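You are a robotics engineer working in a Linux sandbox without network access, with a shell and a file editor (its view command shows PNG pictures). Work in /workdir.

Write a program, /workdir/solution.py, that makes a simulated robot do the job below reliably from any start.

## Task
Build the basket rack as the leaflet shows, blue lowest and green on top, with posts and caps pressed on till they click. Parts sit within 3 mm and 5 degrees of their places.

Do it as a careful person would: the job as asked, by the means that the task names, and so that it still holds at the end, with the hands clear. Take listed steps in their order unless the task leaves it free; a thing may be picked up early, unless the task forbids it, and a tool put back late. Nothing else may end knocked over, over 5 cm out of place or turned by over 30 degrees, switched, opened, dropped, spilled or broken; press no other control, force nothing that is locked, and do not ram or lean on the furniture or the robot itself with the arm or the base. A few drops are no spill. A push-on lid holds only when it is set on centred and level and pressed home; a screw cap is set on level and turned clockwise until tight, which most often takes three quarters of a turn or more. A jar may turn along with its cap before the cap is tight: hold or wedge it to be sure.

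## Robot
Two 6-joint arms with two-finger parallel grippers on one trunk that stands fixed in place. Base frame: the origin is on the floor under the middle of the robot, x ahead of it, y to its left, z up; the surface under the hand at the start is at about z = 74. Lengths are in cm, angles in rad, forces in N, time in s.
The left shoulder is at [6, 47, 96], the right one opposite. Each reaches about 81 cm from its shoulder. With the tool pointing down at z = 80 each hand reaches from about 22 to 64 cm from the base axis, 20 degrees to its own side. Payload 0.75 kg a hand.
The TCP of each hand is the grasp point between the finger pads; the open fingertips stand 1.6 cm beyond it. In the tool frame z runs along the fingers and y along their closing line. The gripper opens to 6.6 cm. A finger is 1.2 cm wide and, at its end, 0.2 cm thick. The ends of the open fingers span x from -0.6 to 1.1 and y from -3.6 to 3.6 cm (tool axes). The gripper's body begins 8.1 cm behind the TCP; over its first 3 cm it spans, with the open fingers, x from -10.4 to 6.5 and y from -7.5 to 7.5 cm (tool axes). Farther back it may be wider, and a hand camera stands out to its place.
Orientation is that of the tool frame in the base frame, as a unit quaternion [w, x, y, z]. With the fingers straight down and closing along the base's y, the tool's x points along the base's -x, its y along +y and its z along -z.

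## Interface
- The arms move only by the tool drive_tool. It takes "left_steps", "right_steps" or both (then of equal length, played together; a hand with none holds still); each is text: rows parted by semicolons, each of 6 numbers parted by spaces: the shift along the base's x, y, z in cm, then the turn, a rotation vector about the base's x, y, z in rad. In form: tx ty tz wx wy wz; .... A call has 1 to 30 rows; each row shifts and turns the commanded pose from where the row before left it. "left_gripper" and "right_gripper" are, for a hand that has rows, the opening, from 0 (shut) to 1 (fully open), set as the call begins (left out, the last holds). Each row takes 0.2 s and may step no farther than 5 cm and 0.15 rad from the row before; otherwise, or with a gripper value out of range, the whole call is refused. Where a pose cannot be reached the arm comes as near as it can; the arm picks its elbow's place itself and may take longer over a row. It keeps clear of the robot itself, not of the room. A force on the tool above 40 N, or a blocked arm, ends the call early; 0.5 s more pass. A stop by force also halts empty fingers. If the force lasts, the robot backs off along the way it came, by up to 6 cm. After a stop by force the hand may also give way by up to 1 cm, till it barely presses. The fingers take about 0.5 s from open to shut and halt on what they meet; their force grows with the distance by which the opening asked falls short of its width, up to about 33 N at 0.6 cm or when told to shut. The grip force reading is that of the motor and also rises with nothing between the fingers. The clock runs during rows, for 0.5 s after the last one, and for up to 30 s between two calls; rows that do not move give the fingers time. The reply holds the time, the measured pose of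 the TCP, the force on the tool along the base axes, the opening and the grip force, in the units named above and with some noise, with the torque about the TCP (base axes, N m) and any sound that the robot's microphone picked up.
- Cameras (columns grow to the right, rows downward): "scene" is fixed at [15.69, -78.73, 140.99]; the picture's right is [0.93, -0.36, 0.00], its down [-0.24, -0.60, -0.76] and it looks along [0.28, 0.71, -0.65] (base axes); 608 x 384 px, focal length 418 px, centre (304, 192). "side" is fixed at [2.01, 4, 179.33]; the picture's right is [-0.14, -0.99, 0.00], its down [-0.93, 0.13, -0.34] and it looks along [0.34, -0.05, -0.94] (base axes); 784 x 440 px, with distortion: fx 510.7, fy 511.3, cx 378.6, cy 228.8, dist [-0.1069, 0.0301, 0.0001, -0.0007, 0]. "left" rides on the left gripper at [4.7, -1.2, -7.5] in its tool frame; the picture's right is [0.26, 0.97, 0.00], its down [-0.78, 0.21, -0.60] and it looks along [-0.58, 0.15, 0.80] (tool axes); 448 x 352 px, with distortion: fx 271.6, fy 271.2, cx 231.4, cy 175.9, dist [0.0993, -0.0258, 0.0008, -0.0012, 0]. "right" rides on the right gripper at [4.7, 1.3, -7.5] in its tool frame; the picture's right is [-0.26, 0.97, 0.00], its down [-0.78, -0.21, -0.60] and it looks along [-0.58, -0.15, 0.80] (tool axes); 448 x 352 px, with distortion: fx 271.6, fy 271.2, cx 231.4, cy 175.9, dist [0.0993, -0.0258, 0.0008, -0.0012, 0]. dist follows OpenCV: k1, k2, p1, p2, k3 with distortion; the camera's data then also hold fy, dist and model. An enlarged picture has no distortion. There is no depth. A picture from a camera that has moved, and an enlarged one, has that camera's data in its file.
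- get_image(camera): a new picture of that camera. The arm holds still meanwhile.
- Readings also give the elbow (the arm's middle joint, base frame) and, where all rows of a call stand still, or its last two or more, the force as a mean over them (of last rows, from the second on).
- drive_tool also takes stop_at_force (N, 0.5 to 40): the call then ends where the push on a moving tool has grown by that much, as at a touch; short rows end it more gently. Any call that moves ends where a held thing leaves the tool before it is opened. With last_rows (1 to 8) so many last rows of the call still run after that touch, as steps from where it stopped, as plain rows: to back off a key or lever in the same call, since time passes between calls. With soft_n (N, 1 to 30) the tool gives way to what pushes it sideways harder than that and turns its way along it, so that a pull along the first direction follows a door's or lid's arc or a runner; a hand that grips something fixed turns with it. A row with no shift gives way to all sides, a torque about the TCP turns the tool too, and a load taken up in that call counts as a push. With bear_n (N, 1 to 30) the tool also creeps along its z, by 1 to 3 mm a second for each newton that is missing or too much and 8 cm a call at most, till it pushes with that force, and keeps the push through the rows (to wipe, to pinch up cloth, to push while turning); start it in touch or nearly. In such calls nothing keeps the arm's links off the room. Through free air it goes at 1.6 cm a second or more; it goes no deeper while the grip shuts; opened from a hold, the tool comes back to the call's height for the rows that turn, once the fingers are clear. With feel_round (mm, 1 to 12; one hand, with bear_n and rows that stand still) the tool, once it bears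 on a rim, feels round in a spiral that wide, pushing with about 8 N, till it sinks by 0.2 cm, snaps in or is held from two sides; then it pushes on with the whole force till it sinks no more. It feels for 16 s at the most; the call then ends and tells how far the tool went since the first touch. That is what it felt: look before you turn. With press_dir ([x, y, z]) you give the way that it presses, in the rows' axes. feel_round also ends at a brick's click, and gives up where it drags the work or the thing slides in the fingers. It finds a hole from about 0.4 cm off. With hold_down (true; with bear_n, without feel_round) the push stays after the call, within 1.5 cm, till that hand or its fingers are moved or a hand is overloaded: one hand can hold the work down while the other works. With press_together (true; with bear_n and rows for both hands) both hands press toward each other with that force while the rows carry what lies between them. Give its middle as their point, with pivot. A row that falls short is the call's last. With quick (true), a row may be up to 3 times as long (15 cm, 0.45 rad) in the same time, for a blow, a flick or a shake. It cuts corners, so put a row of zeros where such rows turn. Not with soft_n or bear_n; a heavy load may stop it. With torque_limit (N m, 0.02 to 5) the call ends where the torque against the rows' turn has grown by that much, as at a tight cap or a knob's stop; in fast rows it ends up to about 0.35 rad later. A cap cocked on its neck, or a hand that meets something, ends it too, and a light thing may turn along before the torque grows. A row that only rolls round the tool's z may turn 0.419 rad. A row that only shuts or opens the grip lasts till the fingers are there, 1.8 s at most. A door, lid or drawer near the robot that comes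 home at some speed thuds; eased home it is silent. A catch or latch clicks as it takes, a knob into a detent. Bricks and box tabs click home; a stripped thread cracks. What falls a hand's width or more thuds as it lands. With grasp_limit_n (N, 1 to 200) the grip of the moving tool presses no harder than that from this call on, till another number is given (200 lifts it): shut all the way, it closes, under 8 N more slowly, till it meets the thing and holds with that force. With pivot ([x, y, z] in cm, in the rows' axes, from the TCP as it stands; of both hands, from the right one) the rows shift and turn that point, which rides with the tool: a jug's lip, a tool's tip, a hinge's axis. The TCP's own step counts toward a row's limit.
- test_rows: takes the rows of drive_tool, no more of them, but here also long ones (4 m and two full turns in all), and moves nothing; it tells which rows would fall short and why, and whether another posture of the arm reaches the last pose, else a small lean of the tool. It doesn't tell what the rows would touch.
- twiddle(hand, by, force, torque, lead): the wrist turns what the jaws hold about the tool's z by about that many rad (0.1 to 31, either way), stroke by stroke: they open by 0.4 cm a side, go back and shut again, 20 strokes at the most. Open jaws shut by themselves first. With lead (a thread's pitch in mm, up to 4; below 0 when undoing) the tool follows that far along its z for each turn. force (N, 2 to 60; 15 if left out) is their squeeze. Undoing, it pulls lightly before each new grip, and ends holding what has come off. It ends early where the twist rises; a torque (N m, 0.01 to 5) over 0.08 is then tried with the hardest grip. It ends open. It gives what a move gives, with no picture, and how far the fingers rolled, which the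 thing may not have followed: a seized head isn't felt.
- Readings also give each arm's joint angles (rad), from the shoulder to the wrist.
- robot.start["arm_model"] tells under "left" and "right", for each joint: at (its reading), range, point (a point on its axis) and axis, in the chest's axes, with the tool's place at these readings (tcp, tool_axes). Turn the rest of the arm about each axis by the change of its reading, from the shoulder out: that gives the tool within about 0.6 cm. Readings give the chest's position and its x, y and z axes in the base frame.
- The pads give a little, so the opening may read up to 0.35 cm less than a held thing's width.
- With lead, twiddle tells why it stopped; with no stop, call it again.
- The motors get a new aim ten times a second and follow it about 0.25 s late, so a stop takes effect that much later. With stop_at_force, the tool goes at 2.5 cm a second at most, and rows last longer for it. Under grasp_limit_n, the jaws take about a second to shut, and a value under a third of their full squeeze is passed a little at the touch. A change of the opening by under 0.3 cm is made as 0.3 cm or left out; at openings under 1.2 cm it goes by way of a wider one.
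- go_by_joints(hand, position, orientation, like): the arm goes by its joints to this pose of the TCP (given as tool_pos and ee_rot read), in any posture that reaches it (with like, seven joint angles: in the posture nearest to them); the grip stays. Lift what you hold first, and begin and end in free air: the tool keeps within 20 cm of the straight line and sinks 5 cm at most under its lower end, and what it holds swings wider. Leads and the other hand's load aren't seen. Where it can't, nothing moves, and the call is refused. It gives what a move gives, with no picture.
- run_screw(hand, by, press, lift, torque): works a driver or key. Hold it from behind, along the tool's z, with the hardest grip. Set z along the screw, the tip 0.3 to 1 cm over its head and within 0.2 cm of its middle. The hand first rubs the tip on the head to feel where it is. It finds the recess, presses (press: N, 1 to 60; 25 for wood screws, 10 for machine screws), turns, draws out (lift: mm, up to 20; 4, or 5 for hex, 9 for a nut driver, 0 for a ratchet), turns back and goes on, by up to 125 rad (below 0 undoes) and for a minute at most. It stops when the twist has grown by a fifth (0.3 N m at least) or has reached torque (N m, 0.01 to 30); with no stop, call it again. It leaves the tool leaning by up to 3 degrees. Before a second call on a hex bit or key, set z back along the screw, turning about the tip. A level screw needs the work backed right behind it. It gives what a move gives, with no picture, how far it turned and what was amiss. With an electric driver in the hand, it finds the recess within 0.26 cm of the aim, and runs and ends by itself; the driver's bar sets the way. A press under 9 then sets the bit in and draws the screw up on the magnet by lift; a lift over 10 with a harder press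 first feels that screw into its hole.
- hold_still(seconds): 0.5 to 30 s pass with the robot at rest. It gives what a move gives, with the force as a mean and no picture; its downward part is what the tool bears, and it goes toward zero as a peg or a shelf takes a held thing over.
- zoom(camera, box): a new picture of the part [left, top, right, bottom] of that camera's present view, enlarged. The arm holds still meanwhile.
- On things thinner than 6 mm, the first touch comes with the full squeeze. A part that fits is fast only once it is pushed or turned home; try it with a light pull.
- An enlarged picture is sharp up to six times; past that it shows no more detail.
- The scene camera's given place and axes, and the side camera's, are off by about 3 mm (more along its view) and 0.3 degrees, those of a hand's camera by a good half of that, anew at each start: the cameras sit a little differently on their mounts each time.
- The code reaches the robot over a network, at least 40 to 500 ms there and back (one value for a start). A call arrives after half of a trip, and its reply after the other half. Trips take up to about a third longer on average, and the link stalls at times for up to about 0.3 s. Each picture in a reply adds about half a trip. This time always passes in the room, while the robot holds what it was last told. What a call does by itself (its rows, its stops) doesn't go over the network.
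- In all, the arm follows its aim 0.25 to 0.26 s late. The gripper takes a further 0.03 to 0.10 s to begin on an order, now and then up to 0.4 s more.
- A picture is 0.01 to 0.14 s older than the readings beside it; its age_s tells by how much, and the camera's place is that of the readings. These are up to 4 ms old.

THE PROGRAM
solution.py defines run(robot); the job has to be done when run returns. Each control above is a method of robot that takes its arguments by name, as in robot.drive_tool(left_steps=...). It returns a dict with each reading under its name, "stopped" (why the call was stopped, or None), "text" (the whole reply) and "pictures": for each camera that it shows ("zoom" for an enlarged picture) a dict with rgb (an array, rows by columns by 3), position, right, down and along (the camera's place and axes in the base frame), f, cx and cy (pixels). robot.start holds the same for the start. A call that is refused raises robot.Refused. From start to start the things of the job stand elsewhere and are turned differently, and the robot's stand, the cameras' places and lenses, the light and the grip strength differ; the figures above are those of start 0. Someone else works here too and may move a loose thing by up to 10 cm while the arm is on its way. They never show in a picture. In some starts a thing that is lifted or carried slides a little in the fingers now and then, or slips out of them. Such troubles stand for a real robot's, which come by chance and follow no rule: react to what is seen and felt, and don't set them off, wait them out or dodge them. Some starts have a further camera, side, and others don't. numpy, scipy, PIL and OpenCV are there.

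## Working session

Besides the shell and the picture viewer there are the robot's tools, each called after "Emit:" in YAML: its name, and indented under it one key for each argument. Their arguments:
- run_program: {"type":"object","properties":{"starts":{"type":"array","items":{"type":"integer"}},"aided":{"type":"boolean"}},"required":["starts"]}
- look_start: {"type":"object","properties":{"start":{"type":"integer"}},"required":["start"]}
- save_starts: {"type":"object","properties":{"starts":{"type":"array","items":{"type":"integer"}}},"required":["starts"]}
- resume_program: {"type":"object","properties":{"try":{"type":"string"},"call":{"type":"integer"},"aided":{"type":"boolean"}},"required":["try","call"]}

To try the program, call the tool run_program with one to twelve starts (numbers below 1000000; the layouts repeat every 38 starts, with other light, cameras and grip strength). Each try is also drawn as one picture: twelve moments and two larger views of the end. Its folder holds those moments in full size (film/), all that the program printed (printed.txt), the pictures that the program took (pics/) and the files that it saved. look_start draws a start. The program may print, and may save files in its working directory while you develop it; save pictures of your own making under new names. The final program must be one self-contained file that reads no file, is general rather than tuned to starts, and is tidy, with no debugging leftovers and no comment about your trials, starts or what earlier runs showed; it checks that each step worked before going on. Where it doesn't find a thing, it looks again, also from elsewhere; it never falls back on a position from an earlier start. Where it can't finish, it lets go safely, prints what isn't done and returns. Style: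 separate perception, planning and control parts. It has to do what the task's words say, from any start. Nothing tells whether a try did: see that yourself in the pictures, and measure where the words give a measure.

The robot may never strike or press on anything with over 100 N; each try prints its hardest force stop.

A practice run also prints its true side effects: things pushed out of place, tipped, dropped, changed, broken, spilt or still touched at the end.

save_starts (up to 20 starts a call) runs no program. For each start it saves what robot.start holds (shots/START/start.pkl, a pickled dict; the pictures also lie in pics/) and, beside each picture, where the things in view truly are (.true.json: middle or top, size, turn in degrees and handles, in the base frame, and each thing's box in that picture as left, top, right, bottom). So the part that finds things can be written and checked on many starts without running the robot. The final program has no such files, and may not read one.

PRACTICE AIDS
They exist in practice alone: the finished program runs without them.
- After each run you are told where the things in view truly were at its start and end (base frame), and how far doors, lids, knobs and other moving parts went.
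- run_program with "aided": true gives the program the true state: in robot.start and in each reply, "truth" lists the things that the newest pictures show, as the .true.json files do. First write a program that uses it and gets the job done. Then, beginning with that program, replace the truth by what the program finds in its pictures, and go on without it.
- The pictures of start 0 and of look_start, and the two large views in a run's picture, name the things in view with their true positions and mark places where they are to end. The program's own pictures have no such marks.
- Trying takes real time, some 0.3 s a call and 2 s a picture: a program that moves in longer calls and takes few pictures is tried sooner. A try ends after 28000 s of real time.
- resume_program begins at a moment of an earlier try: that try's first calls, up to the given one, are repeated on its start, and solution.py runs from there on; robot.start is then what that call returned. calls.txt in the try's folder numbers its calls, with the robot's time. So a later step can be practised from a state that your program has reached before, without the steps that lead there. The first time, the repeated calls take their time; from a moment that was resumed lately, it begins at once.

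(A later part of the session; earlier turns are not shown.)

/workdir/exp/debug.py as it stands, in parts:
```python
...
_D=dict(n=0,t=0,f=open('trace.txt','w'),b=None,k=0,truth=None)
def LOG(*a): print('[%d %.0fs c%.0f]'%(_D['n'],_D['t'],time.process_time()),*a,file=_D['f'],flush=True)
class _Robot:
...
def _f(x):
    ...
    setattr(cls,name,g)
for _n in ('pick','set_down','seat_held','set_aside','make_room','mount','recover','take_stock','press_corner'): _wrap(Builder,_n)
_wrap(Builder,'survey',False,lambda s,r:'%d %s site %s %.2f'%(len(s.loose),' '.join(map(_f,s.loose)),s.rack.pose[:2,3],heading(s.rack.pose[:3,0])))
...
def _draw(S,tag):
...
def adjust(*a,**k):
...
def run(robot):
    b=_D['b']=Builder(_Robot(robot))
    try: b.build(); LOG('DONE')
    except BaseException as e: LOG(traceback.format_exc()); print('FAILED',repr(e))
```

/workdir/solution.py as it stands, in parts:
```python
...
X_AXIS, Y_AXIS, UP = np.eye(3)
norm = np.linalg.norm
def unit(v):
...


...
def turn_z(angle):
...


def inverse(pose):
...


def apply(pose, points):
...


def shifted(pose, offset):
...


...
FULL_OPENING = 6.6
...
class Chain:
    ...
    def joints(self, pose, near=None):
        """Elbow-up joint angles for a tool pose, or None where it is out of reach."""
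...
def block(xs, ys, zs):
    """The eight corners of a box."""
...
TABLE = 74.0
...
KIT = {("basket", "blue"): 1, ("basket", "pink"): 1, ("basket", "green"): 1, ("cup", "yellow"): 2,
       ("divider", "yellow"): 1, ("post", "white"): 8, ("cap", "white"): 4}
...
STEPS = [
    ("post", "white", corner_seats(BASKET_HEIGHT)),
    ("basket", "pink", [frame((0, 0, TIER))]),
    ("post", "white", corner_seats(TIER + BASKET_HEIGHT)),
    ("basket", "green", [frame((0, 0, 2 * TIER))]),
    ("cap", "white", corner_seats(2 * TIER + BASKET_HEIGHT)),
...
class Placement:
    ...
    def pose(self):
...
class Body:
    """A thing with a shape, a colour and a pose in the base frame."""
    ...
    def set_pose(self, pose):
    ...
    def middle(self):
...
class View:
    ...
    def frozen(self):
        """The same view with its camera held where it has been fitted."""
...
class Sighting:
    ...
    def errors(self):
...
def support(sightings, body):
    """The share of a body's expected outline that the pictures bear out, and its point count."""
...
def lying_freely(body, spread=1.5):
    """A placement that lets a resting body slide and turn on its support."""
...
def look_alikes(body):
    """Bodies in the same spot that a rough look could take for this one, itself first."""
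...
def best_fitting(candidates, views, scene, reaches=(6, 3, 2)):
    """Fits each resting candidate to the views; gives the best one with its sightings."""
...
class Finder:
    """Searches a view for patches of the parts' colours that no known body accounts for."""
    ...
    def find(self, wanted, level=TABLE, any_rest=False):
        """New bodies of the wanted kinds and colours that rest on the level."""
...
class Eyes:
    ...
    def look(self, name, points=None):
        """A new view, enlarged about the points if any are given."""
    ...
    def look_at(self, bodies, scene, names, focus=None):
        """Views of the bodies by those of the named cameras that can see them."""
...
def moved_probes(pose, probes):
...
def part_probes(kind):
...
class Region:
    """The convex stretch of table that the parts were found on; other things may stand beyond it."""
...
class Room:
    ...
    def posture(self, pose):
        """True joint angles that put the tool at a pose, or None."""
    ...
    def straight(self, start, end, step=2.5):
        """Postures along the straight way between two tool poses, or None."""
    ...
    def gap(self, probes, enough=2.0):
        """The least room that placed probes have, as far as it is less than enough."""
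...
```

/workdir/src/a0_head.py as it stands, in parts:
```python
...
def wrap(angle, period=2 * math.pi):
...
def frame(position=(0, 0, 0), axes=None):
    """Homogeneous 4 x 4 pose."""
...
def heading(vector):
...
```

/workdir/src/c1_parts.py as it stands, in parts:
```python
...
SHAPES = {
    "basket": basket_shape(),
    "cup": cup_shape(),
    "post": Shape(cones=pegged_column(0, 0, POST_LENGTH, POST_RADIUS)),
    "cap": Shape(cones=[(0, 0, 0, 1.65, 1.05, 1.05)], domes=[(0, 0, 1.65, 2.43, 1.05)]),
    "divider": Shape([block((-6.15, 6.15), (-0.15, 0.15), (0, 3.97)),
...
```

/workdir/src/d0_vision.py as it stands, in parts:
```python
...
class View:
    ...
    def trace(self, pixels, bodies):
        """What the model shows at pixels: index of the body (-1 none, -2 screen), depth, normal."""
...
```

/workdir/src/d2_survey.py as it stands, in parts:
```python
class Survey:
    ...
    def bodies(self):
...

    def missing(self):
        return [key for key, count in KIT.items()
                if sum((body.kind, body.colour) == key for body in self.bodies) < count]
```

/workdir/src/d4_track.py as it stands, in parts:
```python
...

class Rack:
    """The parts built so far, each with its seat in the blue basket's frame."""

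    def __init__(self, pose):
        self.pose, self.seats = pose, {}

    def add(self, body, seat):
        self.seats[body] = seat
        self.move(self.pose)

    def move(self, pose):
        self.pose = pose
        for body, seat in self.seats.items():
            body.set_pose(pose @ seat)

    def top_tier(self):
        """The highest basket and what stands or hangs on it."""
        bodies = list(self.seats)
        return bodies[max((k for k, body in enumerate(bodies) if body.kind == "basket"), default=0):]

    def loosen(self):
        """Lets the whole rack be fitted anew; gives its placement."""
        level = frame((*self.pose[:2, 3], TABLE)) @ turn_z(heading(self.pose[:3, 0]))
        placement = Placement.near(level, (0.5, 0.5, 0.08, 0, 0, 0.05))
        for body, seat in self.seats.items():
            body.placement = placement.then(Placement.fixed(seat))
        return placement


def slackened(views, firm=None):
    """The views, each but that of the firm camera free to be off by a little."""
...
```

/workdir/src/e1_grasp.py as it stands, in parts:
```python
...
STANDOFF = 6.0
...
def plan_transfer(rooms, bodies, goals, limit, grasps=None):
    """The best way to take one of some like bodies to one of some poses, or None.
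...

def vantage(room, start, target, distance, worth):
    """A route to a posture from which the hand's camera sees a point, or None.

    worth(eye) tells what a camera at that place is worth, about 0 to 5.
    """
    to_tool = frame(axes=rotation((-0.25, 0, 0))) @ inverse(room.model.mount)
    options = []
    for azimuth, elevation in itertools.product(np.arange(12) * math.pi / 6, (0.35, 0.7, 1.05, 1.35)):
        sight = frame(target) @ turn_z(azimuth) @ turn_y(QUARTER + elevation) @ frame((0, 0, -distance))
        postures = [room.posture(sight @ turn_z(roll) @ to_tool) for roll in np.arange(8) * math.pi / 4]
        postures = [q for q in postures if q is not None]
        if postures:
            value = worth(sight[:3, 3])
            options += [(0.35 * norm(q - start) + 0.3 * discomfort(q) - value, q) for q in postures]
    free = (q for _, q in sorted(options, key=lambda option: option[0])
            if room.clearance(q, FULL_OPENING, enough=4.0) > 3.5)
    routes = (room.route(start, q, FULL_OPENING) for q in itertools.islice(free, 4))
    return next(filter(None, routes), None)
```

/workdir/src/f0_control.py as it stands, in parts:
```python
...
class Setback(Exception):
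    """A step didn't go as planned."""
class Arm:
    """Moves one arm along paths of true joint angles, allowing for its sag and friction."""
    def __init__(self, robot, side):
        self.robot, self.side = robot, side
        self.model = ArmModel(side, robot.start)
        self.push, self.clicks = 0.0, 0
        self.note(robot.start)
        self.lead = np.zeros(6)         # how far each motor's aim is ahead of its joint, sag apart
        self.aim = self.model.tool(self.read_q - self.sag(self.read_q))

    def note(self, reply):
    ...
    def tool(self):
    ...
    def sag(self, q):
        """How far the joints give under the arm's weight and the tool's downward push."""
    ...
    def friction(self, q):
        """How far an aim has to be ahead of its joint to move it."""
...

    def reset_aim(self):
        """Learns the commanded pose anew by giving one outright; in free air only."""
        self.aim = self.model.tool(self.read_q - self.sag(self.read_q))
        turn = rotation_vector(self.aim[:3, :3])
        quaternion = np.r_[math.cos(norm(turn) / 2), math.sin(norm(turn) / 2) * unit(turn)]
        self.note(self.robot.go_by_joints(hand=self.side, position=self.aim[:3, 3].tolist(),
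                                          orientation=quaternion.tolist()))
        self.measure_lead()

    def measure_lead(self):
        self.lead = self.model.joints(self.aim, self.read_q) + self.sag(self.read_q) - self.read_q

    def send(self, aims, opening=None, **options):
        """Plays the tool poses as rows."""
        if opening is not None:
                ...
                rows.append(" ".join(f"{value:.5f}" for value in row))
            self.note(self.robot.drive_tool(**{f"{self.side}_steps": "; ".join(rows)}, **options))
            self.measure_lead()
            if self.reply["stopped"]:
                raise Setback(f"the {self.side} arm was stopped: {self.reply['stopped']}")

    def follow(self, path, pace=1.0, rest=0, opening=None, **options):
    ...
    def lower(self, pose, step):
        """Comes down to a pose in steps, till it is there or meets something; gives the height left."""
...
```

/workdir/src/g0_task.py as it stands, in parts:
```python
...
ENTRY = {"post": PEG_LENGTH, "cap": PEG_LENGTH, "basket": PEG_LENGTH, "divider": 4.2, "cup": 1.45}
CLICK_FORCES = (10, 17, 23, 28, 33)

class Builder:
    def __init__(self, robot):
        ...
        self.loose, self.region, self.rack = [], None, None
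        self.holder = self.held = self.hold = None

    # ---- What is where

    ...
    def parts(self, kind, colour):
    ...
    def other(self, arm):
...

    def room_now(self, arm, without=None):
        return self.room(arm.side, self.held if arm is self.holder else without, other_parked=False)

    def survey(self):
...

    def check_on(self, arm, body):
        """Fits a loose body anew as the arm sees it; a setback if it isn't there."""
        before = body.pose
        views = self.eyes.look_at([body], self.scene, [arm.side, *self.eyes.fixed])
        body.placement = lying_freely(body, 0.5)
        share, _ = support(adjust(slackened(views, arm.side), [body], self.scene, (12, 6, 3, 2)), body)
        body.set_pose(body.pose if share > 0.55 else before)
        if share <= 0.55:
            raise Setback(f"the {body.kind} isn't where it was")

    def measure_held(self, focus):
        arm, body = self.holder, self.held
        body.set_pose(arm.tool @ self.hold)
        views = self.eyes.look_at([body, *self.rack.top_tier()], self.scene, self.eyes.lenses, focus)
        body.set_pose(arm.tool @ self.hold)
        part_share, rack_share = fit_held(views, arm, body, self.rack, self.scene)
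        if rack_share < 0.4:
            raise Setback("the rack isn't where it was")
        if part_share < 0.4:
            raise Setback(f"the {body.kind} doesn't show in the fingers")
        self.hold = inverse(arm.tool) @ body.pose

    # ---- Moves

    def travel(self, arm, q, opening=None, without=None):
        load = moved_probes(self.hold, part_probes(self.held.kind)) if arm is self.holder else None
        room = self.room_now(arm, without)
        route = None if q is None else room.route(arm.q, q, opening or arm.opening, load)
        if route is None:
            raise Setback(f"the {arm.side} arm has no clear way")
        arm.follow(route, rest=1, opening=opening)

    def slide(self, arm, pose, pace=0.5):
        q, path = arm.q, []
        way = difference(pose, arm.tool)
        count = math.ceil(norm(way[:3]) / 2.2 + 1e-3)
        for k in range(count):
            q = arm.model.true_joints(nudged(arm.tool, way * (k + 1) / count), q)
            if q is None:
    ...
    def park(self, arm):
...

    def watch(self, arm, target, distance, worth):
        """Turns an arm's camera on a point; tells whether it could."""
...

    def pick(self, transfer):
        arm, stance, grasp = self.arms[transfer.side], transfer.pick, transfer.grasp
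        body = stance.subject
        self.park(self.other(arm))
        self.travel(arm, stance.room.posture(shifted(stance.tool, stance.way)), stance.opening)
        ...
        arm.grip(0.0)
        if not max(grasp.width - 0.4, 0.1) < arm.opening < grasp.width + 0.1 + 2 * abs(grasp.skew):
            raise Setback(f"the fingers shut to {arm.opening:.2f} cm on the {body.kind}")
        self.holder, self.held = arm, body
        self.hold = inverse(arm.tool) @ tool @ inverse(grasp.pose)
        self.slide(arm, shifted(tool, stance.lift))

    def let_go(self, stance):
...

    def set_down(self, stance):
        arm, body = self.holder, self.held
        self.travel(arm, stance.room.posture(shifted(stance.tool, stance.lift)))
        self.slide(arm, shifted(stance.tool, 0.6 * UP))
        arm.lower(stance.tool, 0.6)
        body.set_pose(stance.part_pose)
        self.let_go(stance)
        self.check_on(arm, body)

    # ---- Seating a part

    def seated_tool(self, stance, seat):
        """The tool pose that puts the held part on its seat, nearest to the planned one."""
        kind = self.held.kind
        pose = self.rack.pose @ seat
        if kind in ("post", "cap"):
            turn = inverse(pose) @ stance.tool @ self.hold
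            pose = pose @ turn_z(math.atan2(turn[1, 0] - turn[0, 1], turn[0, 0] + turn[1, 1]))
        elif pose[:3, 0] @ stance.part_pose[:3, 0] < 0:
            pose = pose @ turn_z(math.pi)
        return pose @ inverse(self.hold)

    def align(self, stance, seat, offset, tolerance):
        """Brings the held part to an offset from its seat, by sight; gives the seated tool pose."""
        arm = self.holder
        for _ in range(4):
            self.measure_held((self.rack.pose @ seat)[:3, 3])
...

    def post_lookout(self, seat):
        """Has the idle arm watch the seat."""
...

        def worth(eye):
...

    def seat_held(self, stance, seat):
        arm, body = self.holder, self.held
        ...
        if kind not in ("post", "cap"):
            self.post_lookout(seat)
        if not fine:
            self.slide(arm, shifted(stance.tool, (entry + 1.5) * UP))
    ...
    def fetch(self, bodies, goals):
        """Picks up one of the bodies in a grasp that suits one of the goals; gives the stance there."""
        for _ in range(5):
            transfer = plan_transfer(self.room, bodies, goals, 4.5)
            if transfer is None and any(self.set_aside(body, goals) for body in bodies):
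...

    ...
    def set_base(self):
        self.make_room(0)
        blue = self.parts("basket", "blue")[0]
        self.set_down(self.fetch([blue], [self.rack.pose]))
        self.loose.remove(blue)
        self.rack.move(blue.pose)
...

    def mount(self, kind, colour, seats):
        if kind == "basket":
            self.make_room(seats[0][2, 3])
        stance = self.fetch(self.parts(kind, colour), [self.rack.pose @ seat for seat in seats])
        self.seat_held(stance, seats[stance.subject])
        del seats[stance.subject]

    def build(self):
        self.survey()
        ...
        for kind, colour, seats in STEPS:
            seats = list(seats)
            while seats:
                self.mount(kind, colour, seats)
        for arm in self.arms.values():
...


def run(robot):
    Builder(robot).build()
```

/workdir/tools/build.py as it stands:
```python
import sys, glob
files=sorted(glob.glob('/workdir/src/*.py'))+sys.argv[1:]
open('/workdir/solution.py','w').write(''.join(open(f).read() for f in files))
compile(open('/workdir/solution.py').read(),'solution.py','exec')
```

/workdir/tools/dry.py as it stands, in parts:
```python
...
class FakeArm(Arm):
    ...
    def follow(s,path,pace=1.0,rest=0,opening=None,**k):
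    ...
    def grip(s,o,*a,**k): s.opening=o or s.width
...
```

View /workdir/runs/011_start0/film.png

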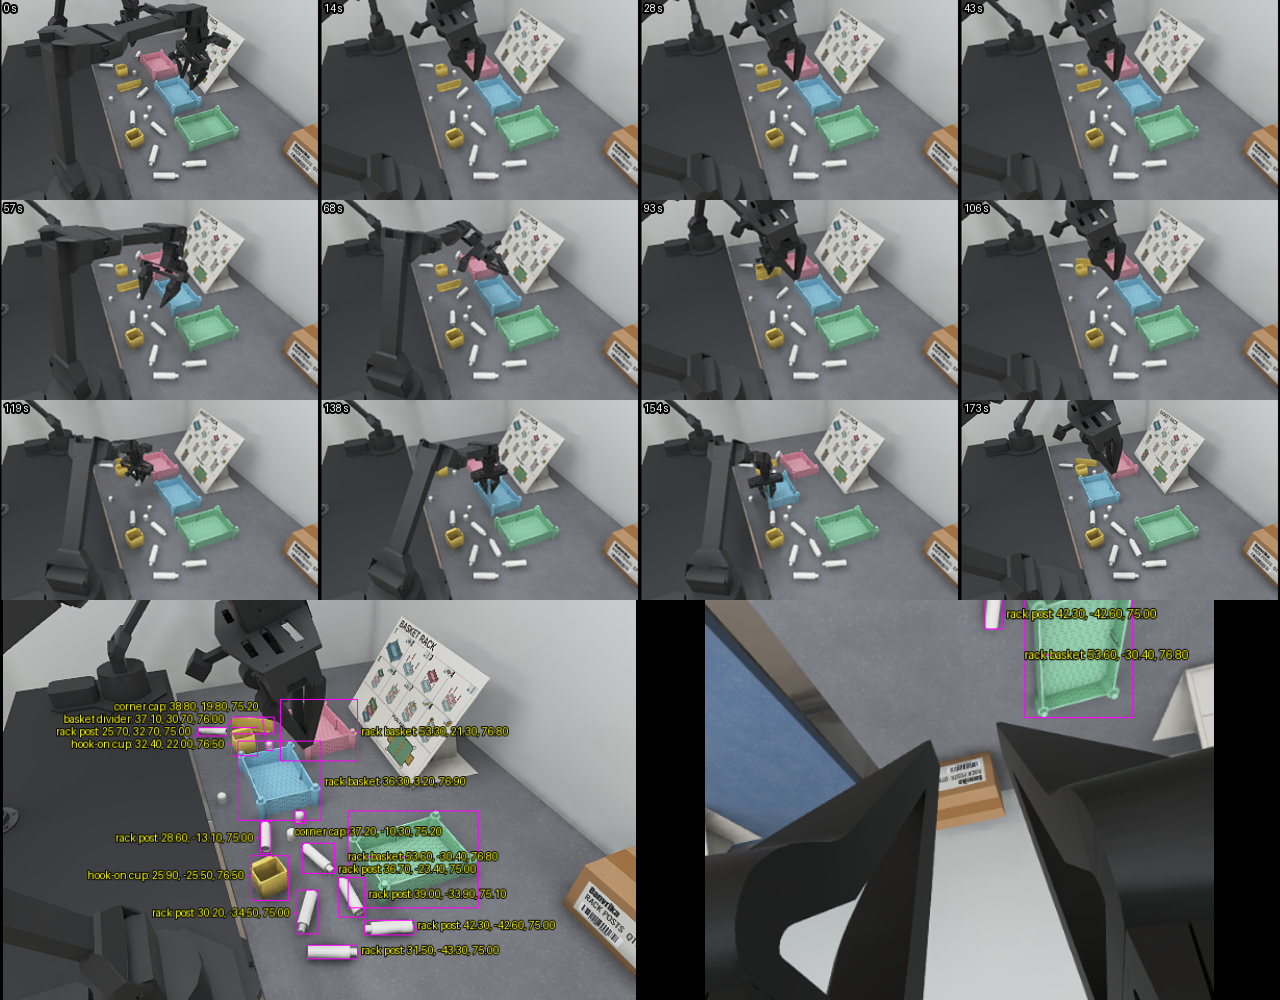

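```bash
cd /workdir; python - <<'EOF'
p='src/d2_survey.py'; s=open(p).read()
a=s.index('    def missing(self)')
s=s[:a].rstrip('\n')+'''


def missing_from(bodies):
    """The kinds and colours of which the kit has more than are among the bodies."""
    return [key for key, count in KIT.items()
            if sum((body.kind, body.colour) == key for body in bodies) < count]
'''
open(p,'w').write(s)

p='src/d4_track.py'; s=open(p).read()
s+='''

def refit_resting(views, body, scene, firm=None):
    """Fits a resting body anew if the views bear it out; gives its support."""
    before = body.pose
    body.placement = lying_freely(body, 0.5)
    share, count = support(adjust(slackened(views, firm), [body], scene, (12, 6, 3, 2)), body)
    body.set_pose(body.pose if share > BORNE_OUT else before)
    return share, count


def find_rack(views, rack, loose):
    """Fits the rack anew, also where it has been moved some way; tells whether it shows."""
    tier, before = rack.top_tier(), rack.pose
    basket = tier[0]

    def guesses():
        yield before
        for view in views:
            level = TABLE + rack.seats[basket][2, 3]
            for body in Finder(view, loose).find([(basket.kind, basket.colour)], level):
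                yield body.pose @ turn_z(math.pi * (body.pose[:3, 0] @ before[:3, 0] < 0))

    for guess in guesses():
        rack.move(guess)
        placement = rack.loosen()
        if support(adjust(slackened(views), tier, [*loose, *rack.seats], (14, 7, 3, 2)), basket)[0] > BORNE_OUT:
            rack.move(placement.pose())
            return True
    rack.move(before)
    return False


def find_strays(views, scene):
    """Parts that the scene lacks, found in the views in any rest, on the table or in a basket."""
    found = []
    floors = {round(body.pose[2, 3] + 0.3, 1) for body in scene if body.kind == "basket"} - {TABLE + 0.3}
    for view, level in itertools.product(views, (TABLE, *floors)):
        for body in Finder(view, scene + found).find(missing_from(scene + found), level, any_rest=True):
            known = scene + found
            rise = floor_under(body, known) - level
            if abs(rise) < 1 and (body.kind, body.colour) in missing_from(known):
                body.set_pose(shifted(body.pose, rise * UP))
                body, _ = best_fitting(look_alikes(body), views, known, (10, 5, 2))
                if refit_resting(views, body, known)[0] > BORNE_OUT:
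                    found.append(body)
    return found


def floor_under(body, scene):
    """The height of the table, or of the floor of the basket that a body is in."""
    return max([TABLE] + [other.pose[2, 3] + 0.3 for other in scene if other.kind == "basket" and (
        np.abs(apply(inverse(other.pose), body.middle) - 4 * UP) < (9.4, 6.4, 4)).all()])
'''
s=s.replace('''class Rack:''','''BORNE_OUT = 0.55        # share of an outline that has to show for a body to be there


class Rack:''')
open(p,'w').write(s)

p='src/f0_control.py'; s=open(p).read()
s=s.replace('''        self.lead = np.zeros(6)         # how far each motor's aim is ahead of its joint, sag apart
        self.aim = self.model.tool(self.read_q - self.sag(self.read_q))
''','''        self.guess_aim()
''')
s=s.replace('''        self.push, self.clicks = 0.0, 0
''','''        self.clicks = 0
''')
s=s.replace('''    def reset_aim(self):
        """Learns the commanded pose anew by giving one outright; in free air only."""
        self.aim = self.model.tool(self.read_q - self.sag(self.read_q))
''','''    def guess_aim(self):
        """Takes the commanded pose to be what holds the arm where it is, without friction."""
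        self.push = 0.0
        self.lead = np.zeros(6)         # how far each motor's aim is ahead of its joint, sag apart
        self.aim = self.model.tool(self.read_q - self.sag(self.read_q))

    def call(self, control, **arguments):
        try:
            self.note(getattr(self.robot, control)(**arguments))
        except self.robot.Refused as refusal:
            self.guess_aim()
            raise Setback(f"the {self.side} arm refused: {refusal}") from None
        if self.reply["stopped"]:
            self.guess_aim()
            raise Setback(f"the {self.side} arm was stopped: {self.reply['stopped']}")
        aim = self.model.joints(self.aim, self.read_q)
        if aim is not None:
            self.lead = aim + self.sag(self.read_q) - self.read_q

    def reset_aim(self):
        """Learns the commanded pose anew by giving one outright; in free air only."""
        self.guess_aim()
''')
s=s.replace('''        self.note(self.robot.go_by_joints(hand=self.side, position=self.aim[:3, 3].tolist(),
                                          orientation=quaternion.tolist()))
        self.measure_lead()

    def measure_lead(self):
        self.lead = self.model.joints(self.aim, self.read_q) + self.sag(self.read_q) - self.read_q
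''','''        self.call("go_by_joints", hand=self.side, position=self.aim[:3, 3].tolist(),
                  orientation=quaternion.tolist())
''')
s=s.replace('''            self.note(self.robot.drive_tool(**{f"{self.side}_steps": "; ".join(rows)}, **options))
            self.measure_lead()
            if self.reply["stopped"]:
                raise Setback(f"the {self.side} arm was stopped: {self.reply['stopped']}")
''','''            self.call("drive_tool", **{f"{self.side}_steps": "; ".join(rows)}, **options)
''')
open(p,'w').write(s)

p='src/g0_task.py'; s=open(p).read()
s=s.replace('''        self.holder = self.held = self.hold = None

    # ---- What''','''        self.holder = self.held = self.hold = self.origin = None
        self.focus = None       # where the work is going on

    # ---- What''')
a=s.index('    def check_on'); b=s.index('    def measure_held')
s=s[:a]+'''    def check_on(self, arm, body):
        """Fits a loose body anew as the arm sees it; a setback if it isn't there."""
        views = self.eyes.look_at([body], self.scene, [arm.side, *self.eyes.fixed])
        if refit_resting(views, body, self.scene, arm.side)[0] <= BORNE_OUT:
            raise Setback(f"the {body.kind} isn't where it was")

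    def views_of(self, spot, steepness):
        """Views of the surroundings of a spot, by the nearer hand and the fixed cameras."""
        arm = min(self.arms.values(), key=lambda arm: norm(arm.model.shoulder - spot))
        self.park(self.other(arm))
        self.watch(arm, spot, 30.0, steepness)
        around = spot + block((-17, 17), (-17, 17), (TABLE - spot[2], 5))
        return [view.frozen() for view in (self.eyes.look(arm.side),
                                           *(self.eyes.look(name, around) for name in self.eyes.fixed))]

    def take_stock(self):
        """Checks the parts round the focus, and searches farther and farther for any that are gone."""
        if self.rack.seats and not any(
                find_rack(self.views_of(self.rack.top_tier()[0].middle, steepness), self.rack, self.loose)
                for steepness in (1.0, 0.6)):
            raise Setback("the rack doesn't show")
        first = np.r_[self.focus[:2], TABLE]
        grid = np.array(list(itertools.product((28, 43, 58), np.arange(-52, 53, 21), [TABLE])), float)
        spots = [first, *(body.middle for body in self.rack.top_tier()[:1]),
                 *grid[np.argsort(norm(grid - first, axis=1))]]
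        for steepness, spot in itertools.product((1.0, 0.6), spots):
            views = self.views_of(spot, steepness)
            for body in list(self.loose):
                if norm(body.middle[:2] - spot[:2]) < 12 + body.shape.radius:
                    share, count = refit_resting(views, body, self.scene)
                    if share < 0.4 and count >= 12:
                        self.loose.remove(body)
            self.loose += find_strays(views, self.scene)
            if not missing_from(self.scene):
                return
        print("Not found:", ", ".join(f"{colour} {kind}" for kind, colour in missing_from(self.scene)))

'''+s[b:]
a=s.index('    def watch('); b=s.index('    def pick(')
s=s[:a]+'''    def withdraw(self, arm):
        """Draws the hand away from what it is close to."""
        room = self.room_now(arm)

        def clearance(way):
            path = room.straight(arm.tool, shifted(arm.tool, way), 1.5)
            return sum(room.clearance(q, arm.opening) for q in path) if path else -np.inf

        back = -arm.tool[:3, 2]
        ways = [UP] if arm is self.holder else [unit(UP + back), UP, back]
        way = max((STANDOFF * way for way in ways), key=clearance)
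        if room.clearance(arm.q, arm.opening, self.load(arm)) < 2 and clearance(way) > -np.inf:
            self.slide(arm, shifted(arm.tool, way))

    def watch(self, arm, target, distance, steepness):
        """Turns an arm's camera on a point, if it can."""
        route = vantage(self.room_now(arm), arm.q, target, distance, steepness)
        if route:
            arm.follow(route, rest=1, opening=FULL_OPENING)
        return bool(route)

'''+s[b:]
s=s.replace('''    def travel(self, arm, q, opening=None, without=None):
        load = moved_probes(self.hold, part_probes(self.held.kind)) if arm is self.holder else None
        room = self.room_now(arm, without)
        route = None if q is None else room.route(arm.q, q, opening or arm.opening, load)
''','''    def load(self, arm):
        return moved_probes(self.hold, part_probes(self.held.kind)) if arm is self.holder else None

    def travel(self, arm, q, opening=None):
        route = None if q is None else self.room_now(arm).route(arm.q, q, opening or arm.opening, self.load(arm))
''')
s=s.replace('''    def room_now(self, arm, without=None):
        return self.room(arm.side, self.held if arm is self.holder else without, other_parked=False)''','''    def room_now(self, arm):
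        if self.holder:
            self.held.set_pose(self.holder.tool @ self.hold)
        return self.room(arm.side, self.held if arm is self.holder else None, other_parked=False)''')
s=s.replace('''        body = stance.subject
        self.park(self.other(arm))''','''        body, self.focus = stance.subject, stance.subject.middle
        self.park(self.other(arm))''')
s=s.replace('''        if not max(grasp.width - 0.4, 0.1) < arm.opening < grasp.width + 0.1 + 2 * abs(grasp.skew):
            raise Setback(f"the fingers shut to {arm.opening:.2f} cm on the {body.kind}")
        self.holder, self.held = arm, body
''','''        width = arm.opening
        if not max(grasp.width - 0.4, EMPTY) < width < grasp.width + 0.1 + 2 * abs(grasp.skew):
            arm.grip(stance.opening)
            raise Setback(f"the fingers shut to {width:.2f} cm on the {body.kind}")
        self.holder, self.held, self.origin = arm, body, stance
''')
s=s.replace('''CLICK_FORCES =''','''EMPTY = 0.1             # fingers that shut farther than this hold nothing
CLICK_FORCES =''')
a=s.index('    def set_down('); b=s.index('    # ---- Seating')
s=s[:a]+'''    def set_down(self, stance):
        arm, body = self.holder, self.held
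        self.travel(arm, stance.room.posture(shifted(stance.tool, stance.lift)))
        self.focus = stance.tool[:3, 3]
        self.slide(arm, shifted(stance.tool, 0.6 * UP))
        if arm.lower(stance.tool, 0.6) > 0.8 and stance is not self.origin:
            raise Setback(f"something is under the {body.kind}")
        body.set_pose(stance.tool @ inverse(stance.grasp.pose))
        self.let_go(stance)
        self.check_on(arm, body)

    def free_hands(self):
        """Brings the arms into free air, and puts a held part back where it was taken from."""
        if self.holder and self.holder.opening < EMPTY:
            self.focus = self.holder.tool[:3, 3]
            self.loose.remove(self.held)
            self.holder = self.held = None
        for arm in self.arms.values():
            self.withdraw(arm)
            arm.reset_aim()
        if self.holder:
            focus = self.focus
            self.set_down(self.origin)
            self.focus = focus

'''+s[b:]
a=s.index('    def post_lookout('); b=s.index('    def seat_held')
s=s[:a]+s[b:]
s=s.replace('''            self.post_lookout(seat)
''','''            self.watch(self.other(arm), self.focus + 3 * UP, 28.0, 0.6)
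''')
s=s.replace('''        self.travel(arm, stance.room.posture(shifted(stance.tool, stance.lift)))
        if kind not in''','''        self.focus = stance.part_pose[:3, 3]
        self.travel(arm, stance.room.posture(shifted(stance.tool, stance.lift)))
        if kind not in''')
s=s.replace('''        for _ in range(5):
            transfer = plan_transfer(self.room, bodies, goals, 4.5)''','''        if not bodies:
            raise Setback("the part is missing")
        for _ in range(5):
            transfer = plan_transfer(self.room, bodies, goals, 4.5)''')
s=s.replace('''        blue = self.parts("basket", "blue")[0]
        self.set_down(self.fetch([blue], [self.rack.pose]))
''','''        stance = self.fetch(self.parts("basket", "blue"), [self.rack.pose])
        blue = self.held
        self.set_down(stance)
''')
a=s.index('    def build(')
s=s[:a]+'''    def insist(self, step, *arguments):
        """Does a step; after a setback, takes stock and tries again."""
        for attempt in range(ATTEMPTS):
            try:
                if attempt:
                    self.free_hands()
                    self.take_stock()
                return step(*arguments)
            except Setback as setback:
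                print(f"Setback: {setback}")
        raise Setback("too many setbacks")

    def build(self):
        self.survey()
        self.insist(self.set_base)
        for kind, colour, seats in STEPS:
            seats = list(seats)
            while seats:
                self.insist(self.mount, kind, colour, seats)
        for arm in self.arms.values():
            self.park(arm)


def run(robot):
    Builder(robot).build()
'''
s=s.replace('''CLICK_FORCES =''','''ATTEMPTS = 4
CLICK_FORCES =''')
open(p,'w').write(s)

p='src/e1_grasp.py'; s=open(p).read()
s=s.replace('''def vantage(room, start, target, distance, worth):
    """A route to a posture from which the hand's camera sees a point, or None.

    worth(eye) tells what a camera at that place is worth, about 0 to 5.
    """''','''def vantage(room, start, target, distance, steepness):
    """A route to a posture from which the hand's camera sees a point about so steeply, or None."""''')
s=s.replace('''            value = worth(sight[:3, 3])
''','''            line = np.column_stack([np.linspace(sight[:3, 3], target, 12)[:8], np.zeros(8)])
            value = 0.5 * room.gap(line, 5.0) - 2 * abs(math.sin(elevation) - steepness)
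''')
open(p,'w').write(s)

p='exp/debug.py'; s=open(p).read()
s=s.replace("'recover','take_stock'","'free_hands','views_of','take_stock'")
s=s.replace('''def run(robot):
    b=_D['b']=Builder(_Robot(robot))
''','''_refit=refit_resting
def refit_resting(views,body,*a):
    r=_refit(views,body,*a)
    if r[0]<0.7: LOG('   refit',_f(body),_f(r)); _draw(_D['S'],'')
    return r
_strays=find_strays
def find_strays(*a):
    r=_strays(*a); LOG('   strays',_f(r)); return r
def _save(b,seats):
    st=dict(loose=[(x.kind,x.colour,x.pose) for x in b.loose],rack=b.rack.pose,seats=[(x.kind,x.colour,s) for x,s in b.rack.seats.items()],region=b.region.__dict__,
        arms={h:dict(e=a.model.errors.value,mount=a.model.mount,aim=a.aim,lead=a.lead,q=a.read_q,o=a.opening) for h,a in b.arms.items()},
        fixed={k:p.unknowns[0].value for k,p in b.eyes.fixed.items()},casts=b.eyes.casts)
    _D.setdefault('states',{})[_D['n']]=st; pickle.dump(dict(start=_D['start'],states=_D['states']),open('state.pkl','wb'))
def _load(b,st):
    b.loose=[Body(*x) for x in st['loose']]; b.rack=Rack(st['rack']); b.region=Region(b.loose or [Body('basket','blue',st['rack'])]); b.region.__dict__=st['region']
    for k,c,s in st['seats']: b.rack.add(Body(k,c,s),s)
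    for h,a in b.arms.items(): d=st['arms'][h]; a.model.errors.value,a.model.mount,a.aim,a.lead,a.read_q,a.opening=d['e'],d['mount'],d['aim'],d['lead'],d['q'],d['o']
    for k,p in b.eyes.fixed.items(): p.unknowns[0].value=st['fixed'][k]
    b.eyes.casts=st['casts']; b.focus=b.rack.pose[:3,3]
_mount=Builder.mount
def _m(s,*a): _save(s,a); return _mount(s,*a)
Builder.mount=_m
def run(robot):
    r=_Robot(robot); R=globals().get('RESUME')
    if R: d=pickle.load(open('/workdir/runs/%s/state.pkl'%R[0],'rb')); r.start=d['start']; _D['n']=R[1]
    _D['start']={k:v for k,v in dict(r.start).items()}
    b=_D['b']=Builder(r)
    if R: _load(b,d['states'][R[1]]); b.survey=b.set_base=lambda:None
''')
open(p,'w').write(s)

p='src/g0_task.py'; s=open(p).read()
s=s.replace('''            seats = list(seats)
            while seats:
                self.insist(self.mount, kind, colour, seats)''','''            while self.rack.vacant(seats):
                self.insist(self.mount, kind, colour, seats)''')
s=s.replace('''    def mount(self, kind, colour, seats):
''','''    def mount(self, kind, colour, seats):
        seats = self.rack.vacant(seats)
''')
s=s.replace('''        del seats[stance.subject]
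''','')
open(p,'w').write(s)
p='src/d4_track.py'; s=open(p).read()
s=s.replace('''    def top_tier(self):''','''    def vacant(self, seats):
        return [seat for seat in seats if not any(np.allclose(seat, taken) for taken in self.seats.values())]

    def top_tier(self):''')
open(p,'w').write(s)
p='tools/build.py'
open(p,'w').write('''import sys, glob
# usage: build.py [extra files] [@run:call]
files=sorted(glob.glob('/workdir/src/*.py'))+[a for a in sys.argv[1:] if a[0]!='@']
tail=''.join('\\nRESUME=(%r,%s)\\n'%tuple(a[1:].split(':')) for a in sys.argv[1:] if a[0]=='@')
open('/workdir/solution.py','w').write(''.join(open(f).read() for f in files)+tail)
compile(open('/workdir/solution.py').read(),'solution.py','exec')
''')
EOF
python tools/build.py exp/debug.py && python tools/dry.py 0
```

```text
0 ok 12s cpu, 248s travel site(34,3); ASIDE divider(33,8)->divider(38,28); ASIDE post(37,1)->post(36,-36); post(29,-13) r 3.3(1.6+0.4); ASIDE post(29,-13)->post(38,-28); cap(39,20) l 3.1(1.5+0.3); ASIDE cup(32,22)->cup(44,28)
```

Emit:
run_program:
  starts: [0]
  aided: true

```text
start 0: the program ran to its end; ended at 992 s after 755 calls; force stops 0; side effects: none; picture: runs/012_start0/film.png
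truly, at the start (base frame, cm): rack basket middle [51.9, -7.0, 76.8], turned -87.0 degrees; rack basket middle [53.3, 21.3, 76.8], turned -87.0 degrees; rack basket middle [53.6, -30.4, 76.8], turned -180.0 degrees; basket divider middle [33.0, 8.3, 76.0], turned -176.0 degrees; hook-on cup middle [32.4, 22.0, 76.5], turned 4.0 degrees; hook-on cup middle [25.9, -25.5, 76.5], turned 12.0 degrees; rack post middle [37.3, 1.2, 75.0], turned -141.0 degrees; rack post middle [46.4, 38.3, 75.0], turned 58.0 degrees; rack post middle [28.6, -13.1, 75.0], turned 75.0 degrees; rack post middle [25.7, 32.7, 75.0], turned 153.0 degrees; rack post middle [31.5, -43.3, 75.0], turned -22.0 degrees; rack post middle [42.3, -42.6, 75.0], turned 163.0 degrees; rack post middle [36.7, -23.4, 75.0], turned -70.0 degrees; rack post middle [30.2, -34.5, 75.0], turned -123.0 degrees; corner cap middle [38.8, 19.8, 75.2], turned 121.0 degrees; corner cap middle [37.2, -10.3, 75.2], turned 150.0 degrees
truly, at the end (base frame, cm): rack basket middle [37.0, 3.0, 76.9], turned -90.0 degrees; rack basket middle [37.0, 2.9, 88.4], turned -90.0 degrees; rack basket middle [37.0, 2.9, 99.9], turned -90.0 degrees; basket divider middle [37.1, 2.8, 99.4], turned 0.0 degrees; hook-on cup middle [36.9, 14.3, 99.3], turned -180.0 degrees; hook-on cup middle [37.0, -8.6, 99.3], turned 0.0 degrees; rack post middle [43.4, -6.4, 82.6], turned -49.0 degrees; rack post middle [30.6, 12.4, 82.6], turned 46.0 degrees; rack post middle [43.4, 12.3, 94.1], turned -114.0 degrees; rack post middle [30.6, 12.3, 94.1], turned 60.0 degrees; rack post middle [43.4, 12.4, 82.6], turned -150.0 degrees; rack post middle [30.6, -6.5, 94.1], turned -45.0 degrees; rack post middle [30.6, -6.4, 82.6], turned -29.0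 degrees; rack post middle [43.4, -6.5, 94.1], turned -60.0 degrees; corner cap middle [43.4, 12.3, 102.7], turned 128.0 degrees; corner cap middle [43.5, -6.5, 102.7], turned 57.0 degrees
```

```bash
cd /workdir; cp -r src /workdir/tmp/src_v1; cut -c1-200 runs/012_start0/trace.txt | grep -v -e ' nudge' -e ' pick' -e ' grip' -e check_on -e 'mount' -e seated_tool -e fit_held -e set_down | sed -e 's/<\([0-9]\) \([0-9.]*\) p/<p/' | cut -c1-120 | sed -n '2,140p'
```

```text
[42 79s c9] make_room 0
[42 79s c9] set_aside divider(33.2,8.1,76.0) [[36.5  3.  97.3]]
[53 98s c10]    lower 0.03
[58 101s c10] set_aside post(37.6,1.0,75.0) [[30.1 12.4 78.5] [42.9 12.4 78.5] [42.9 -6.4 78.5] [30.1 -6.4 78.5]]
[71 124s c11]    lower 0.02
[88 147s c12]    lower -0.12
[102 167s c12] seat_held <p[31. 13. 83.] z[-0.6 -0.6 -0.5] q[-0.5  0.7  1.8 -1.1  1.4 -0.7] o3.9000000000000004> [-9.4 -
[117 184s c13]    lower -0.16
[118 186s c13]    lower 0.05
[122 190s c13]   REPLY None ['heard: snap']
[123 192s c13]    press True
[135 211s c13] seat_held <p[31. -7. 83.] z[-0.8  0.4 -0.5] q[0.7 0.9 1.3 1.  1.5 0.8] o3.9000000000000004> [ 9.4 -6.4  4
[150 228s c14]    lower 0.37
[160 236s c14]    lower 0.07
[162 238s c14]    lower 0.11
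[164 240s c14]   REPLY None ['heard: snap']
[165 242s c14]    press True
[174 255s c15] seat_held <p[43. -7. 84.] z[-0.4  0.7 -0.6] q[0.5 0.8 1.3 0.9 1.2 1.2] o3.9000000000000004> [9.4 6.4 4.5]
[190 272s c15]    lower -0.05
[192 275s c15]    lower 0.10
[194 278s c15]   REPLY None ['heard: snap']
[195 279s c15]    press True
[205 291s c16] seat_held <p[43. 12. 84.] z[ 0.7  0.4 -0.6] q[ 1.2  1.   0.9 -0.9  0.6  1.2] o3.9000000000000004> [-9.4  
[230 323s c21]    lower -0.25
[233 327s c21]    lower 0.13
[235 330s c21]   REPLY None ['heard: snap']
[236 332s c21]    press True
[238 335s c21] make_room 11.50
[249 354s c22] seat_held <p[30. -2. 89.] z[-0.  -0.3 -1. ] q[-1.1  0.6  1.3 -0.1  1.   0.6] o2.1> [ 0.   0.  11.5]
[251 360s c22]    watch True right [ 42.63  -6.54 104.46]
[265 370s c24]    lower 0.04
[266 371s c24]    lower -0.02
[268 374s c24]    press False
[279 391s c24] seat_held <p[31. -7. 94.] z[-0.7  0.7 -0. ] q[0.6 0.7 1.6 1.4 1.7 0.8] o3.9000000000000004> [ 9.4 -6.4 16
[292 404s c25]    lower -0.08
[295 408s c25]    lower 0.14
[298 412s c25]   REPLY None ['heard: snap']
[299 414s c25]    press True
[309 428s c25] seat_held <p[44. -7. 94.] z[-0.5  0.9 -0. ] q[0.5 0.9 1.3 1.5 1.6 1. ] o3.9000000000000004> [ 9.4  6.4 16
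[329 449s c26]    lower 0.12
[331 451s c26]    lower 0.10
[333 454s c26]   REPLY None ['heard: snap']
[334 456s c26]    press True
[345 472s c26] seat_held <p[31. 13. 93.] z[-0.5 -0.9 -0. ] q[-0.4  0.6  2.  -1.5  1.6 -0.6] o3.9000000000000004> [-9.4 -
[361 489s c27]    lower -0.21
[362 491s c27]    lower 0.02
[365 494s c27]   REPLY None ['heard: snap']
[366 496s c27]    press True
[368 499s c27] set_aside post(28.7,-13.4,75.0) [[43.4 12.6 90. ]]
[382 528s c30]    lower 0.04
[396 541s c30] seat_held <p[43. 12. 96.] z[ 0.2  0.9 -0.5] q[0.9 0.7 1.2 1.1 0.4 1.9] o3.9000000000000004> [-9.4  6.4 16
[421 570s c31]    lower -0.05
[422 571s c31]    lower 0.04
[424 574s c31]   REPLY None ['heard: snap']
[425 576s c31]    press True
[427 579s c31] make_room 23.00
[437 595s c33] seat_held <p[ 31.  -1. 100.] z[-0.   0.3 -1. ] q[ 1.   0.4  1.2  0.1  1.3 -0.6] o2.1> [ 0.  0. 23.]
[439 602s c33]    watch True left [ 38.27  13.82 116.24]
[454 613s c34]    lower -0.09
[455 615s c34]    lower 0.07
[457 617s c34]    press False
[468 639s c35] seat_held <p[ 31.  12. 103.] z[ 0.  0. -1.] q[-1.   0.2  1.4 -0.   1.6 -0.2] o3.9000000000000004> [-9.4 -
[480 653s c35]    lower 0.12
[481 654s c35]    lower 0.09
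[484 658s c35]   REPLY None ['heard: snap']
[485 660s c35]    press True
[495 676s c36] seat_held <p[ 31.  -6. 104.] z[ 0.  0. -1.] q[ 1.   0.4  1.1 -0.   1.7  0.2] o3.9000000000000004> [ 9.4 -
[515 698s c37]    lower 0.03
[519 703s c37]    lower 0.29
[521 706s c37]   REPLY None ['heard: snap']
[522 707s c37]    press True
[534 725s c37] seat_held <p[ 44.  13. 103.] z[-0.3 -0.6 -0.8] q[-0.5  0.5  1.2 -0.7  1.5 -1.5] o3.9000000000000004> [-9.
[548 744s c41]    lower 0.11
[551 747s c41]    lower 0.14
[552 749s c41]   REPLY None ['heard: snap']
[553 750s c41]    press True
[564 767s c41] seat_held <p[ 43.  -7. 103.] z[ 0.5  0.1 -0.9] q[ 1.   0.4  1.2 -0.3  1.2 -2.4] o3.9000000000000004> [ 9.
[584 791s c43]    lower 0.07
[586 794s c43]    lower 0.10
[588 796s c43]   REPLY None ['heard: snap']
[589 798s c43]    press True
[599 816s c43] seat_held <p[ 37.   3. 100.] z[ 0.5  0.  -0.9] q[-1.1  0.5  1.2  0.5  1.3  1.9] o2.1> [ 0.   0.  23.3]
[601 826s c43]    watch True right [ 38.53 -12.21 112.83]
[635 854s c45]    lower 0.09
[644 862s c46]    lower 0.08
[646 864s c46]    press False
[657 882s c46] seat_held <p[ 37. -11. 101.] z[ 0.  0. -1.] q[ 0.9  0.4  1.1 -0.   1.6  0.9] o2.05> [11.4  0.  22.8]
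[659 888s c46]    watch True left [ 30.91   3.86 113.04]
[687 910s c49]    lower 0.01
[692 913s c50]    lower 0.07
[694 915s c50] set_aside cup(32.6,21.9,76.5) [[37.  14.2 96.7]]
[709 941s c51]    lower -0.02
[720 954s c51] seat_held <p[ 37.  17. 101.] z[ 0.  0. -1.] q[-0.8  0.2  1.4 -0.   1.5 -0.8] o2.05> [-11.4   0.   22.8]
[722 961s c51]    watch True right [ 38.33  -1.11 111.73]
[747 980s c54]    lower -0.42
[751 982s c55]    lower -0.05
[755 992s c55] DONE
```

View /workdir/runs/012_start0/film.png

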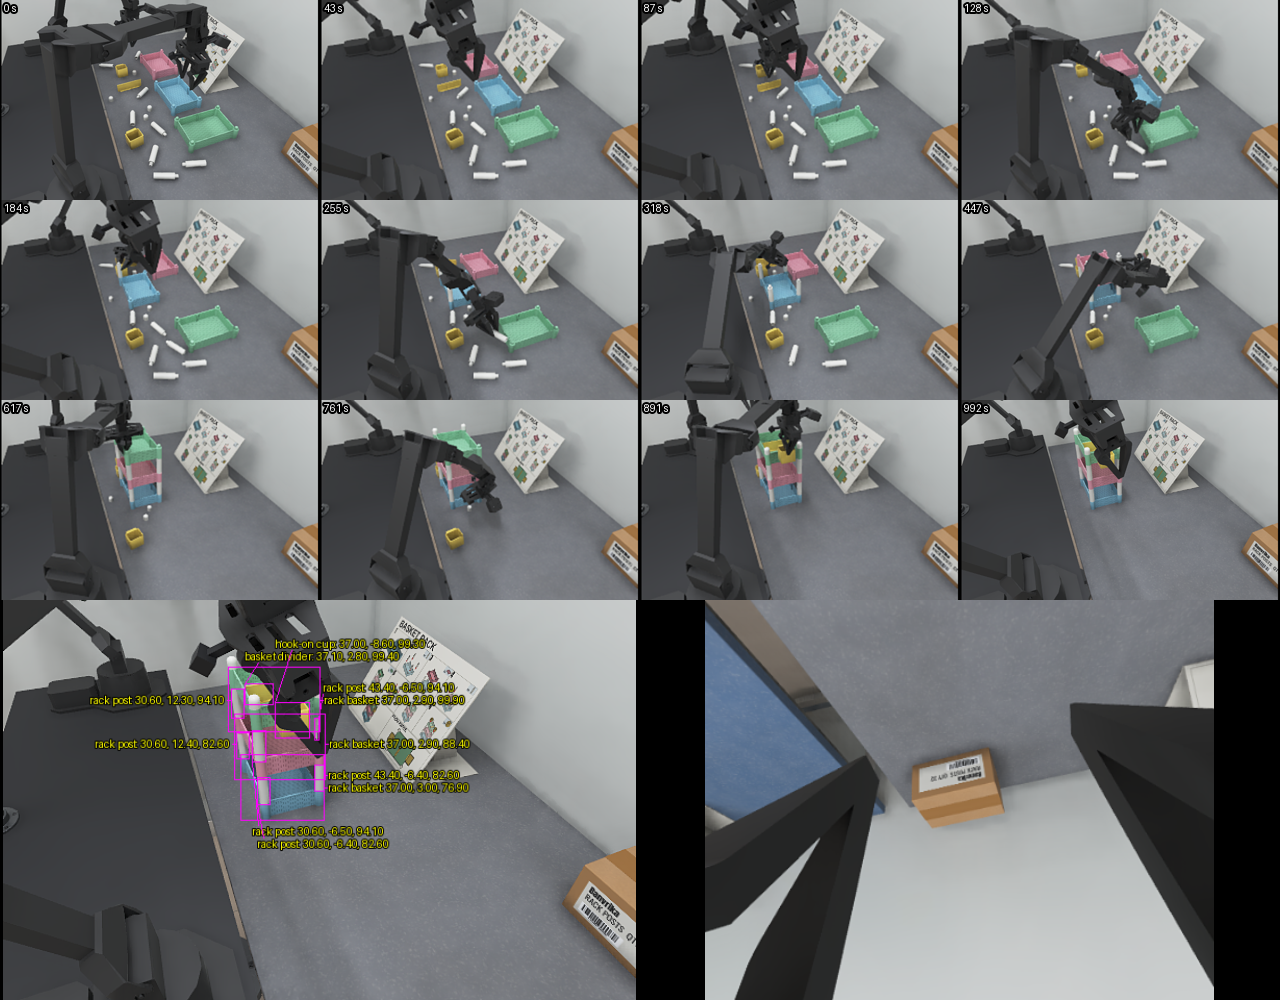

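```bash
cd /workdir; python - <<'EOF'
p='exp/debug.py'; s=open(p).read()
s=s.replace('''    except BaseException as e: LOG(traceback.format_exc()); print('FAILED',repr(e))''','''    except BaseException as e: LOG(traceback.format_exc()); LOG('FAILED',repr(e))
    if _D['truth']: _judge(robot)
print=lambda *a: LOG('PRINT',*a)
def _judge(robot):
    T={}
    for c in robot.start['pictures'] if not globals().get('RESUME') else _D['start']['pictures']:
        for t in robot.get_image(camera=c).get('truth') or []: T[t['name'],tuple(t['centre'])]=t
    T=list(T.values()); B=sorted((t for t in T if 'rack basket' in t['name']),key=lambda t:t['centre'][2]); top=B[-1]
    P=frame(top['centre'])@turn_z(np.radians(top['yaw']))@frame((0,0,-25.85)); out=[]
    for t in T:
        k=t['name'].split()[-1]; S=[P@s for kk,_,ss in STEPS+[('basket',0,[np.eye(4)])] if kk==k for s in ss]
        e,s=min(((norm(apply(s,SHAPES[k].middle)-t['centre']),s) for s in S),key=lambda x:x[0])
        a=0 if k in('post','cap') else abs(np.degrees(wrap(heading(s[:3,0])-np.radians(t['yaw']),np.pi*(2 if k=='cup' else 1))))
        out.append((max(e/.3,a/5),'%s %.1fmm %.0fdeg tilt%s'%(k,e*10,a,t.get('tilt'))))
    LOG('JUDGE',len(T),'PASS' if max(out)[0]<1 else 'FAIL',[o[1] for o in sorted(out)[::-1][:3]])''')
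open(p,'w').write(s)
EOF
cat > exp/presson.py <<'EOF'

_press=Arm.press
def _p(s,forces):
    r=_press(s,forces)
    if r: LOG('EXTRA',_press(s,(17,25,32)))
    return r
Arm.press=_p
EOF
cat > tools/sum.py <<'EOF'
import sys,glob,re
for d in sorted(glob.glob('/workdir/runs/%s_*'%sys.argv[1]),key=lambda d:int(d.split('start')[1])):
    try: L=open(d+'/trace.txt').read().split('\n')
    except OSError: print(d,'no trace',open(d+'/printed.txt').read()); continue
    ev=[]
    for l in L:
        if 'SETBACK' in l or 'FAILED' in l or 'EXTRA True' in l or 'Not found' in l or 'NOTE' in l or ('REPLY' in l and "None ['heard: snap']" not in l): ev.append(re.sub(r' \d+s c\d+\]\s*',']',l).replace('SETBACK in ','')[:150])
    sv=[l for l in L if ' survey ' in l]
    print(d.split('/')[-1],'found',sv and sv[0].split('survey')[1].split()[0],'snaps',sum('heard: snap' in l for l in L),[l for l in L if 'DONE' in l],*[l.split('JUDGE')[1] for l in L if 'JUDGE' in l])
    for e in ev[:int(sys.argv[2]) if len(sys.argv)>2 else 8]: print('     ',e)
EOF
python tools/build.py exp/debug.py exp/presson.py
```

```text
(no output)
```

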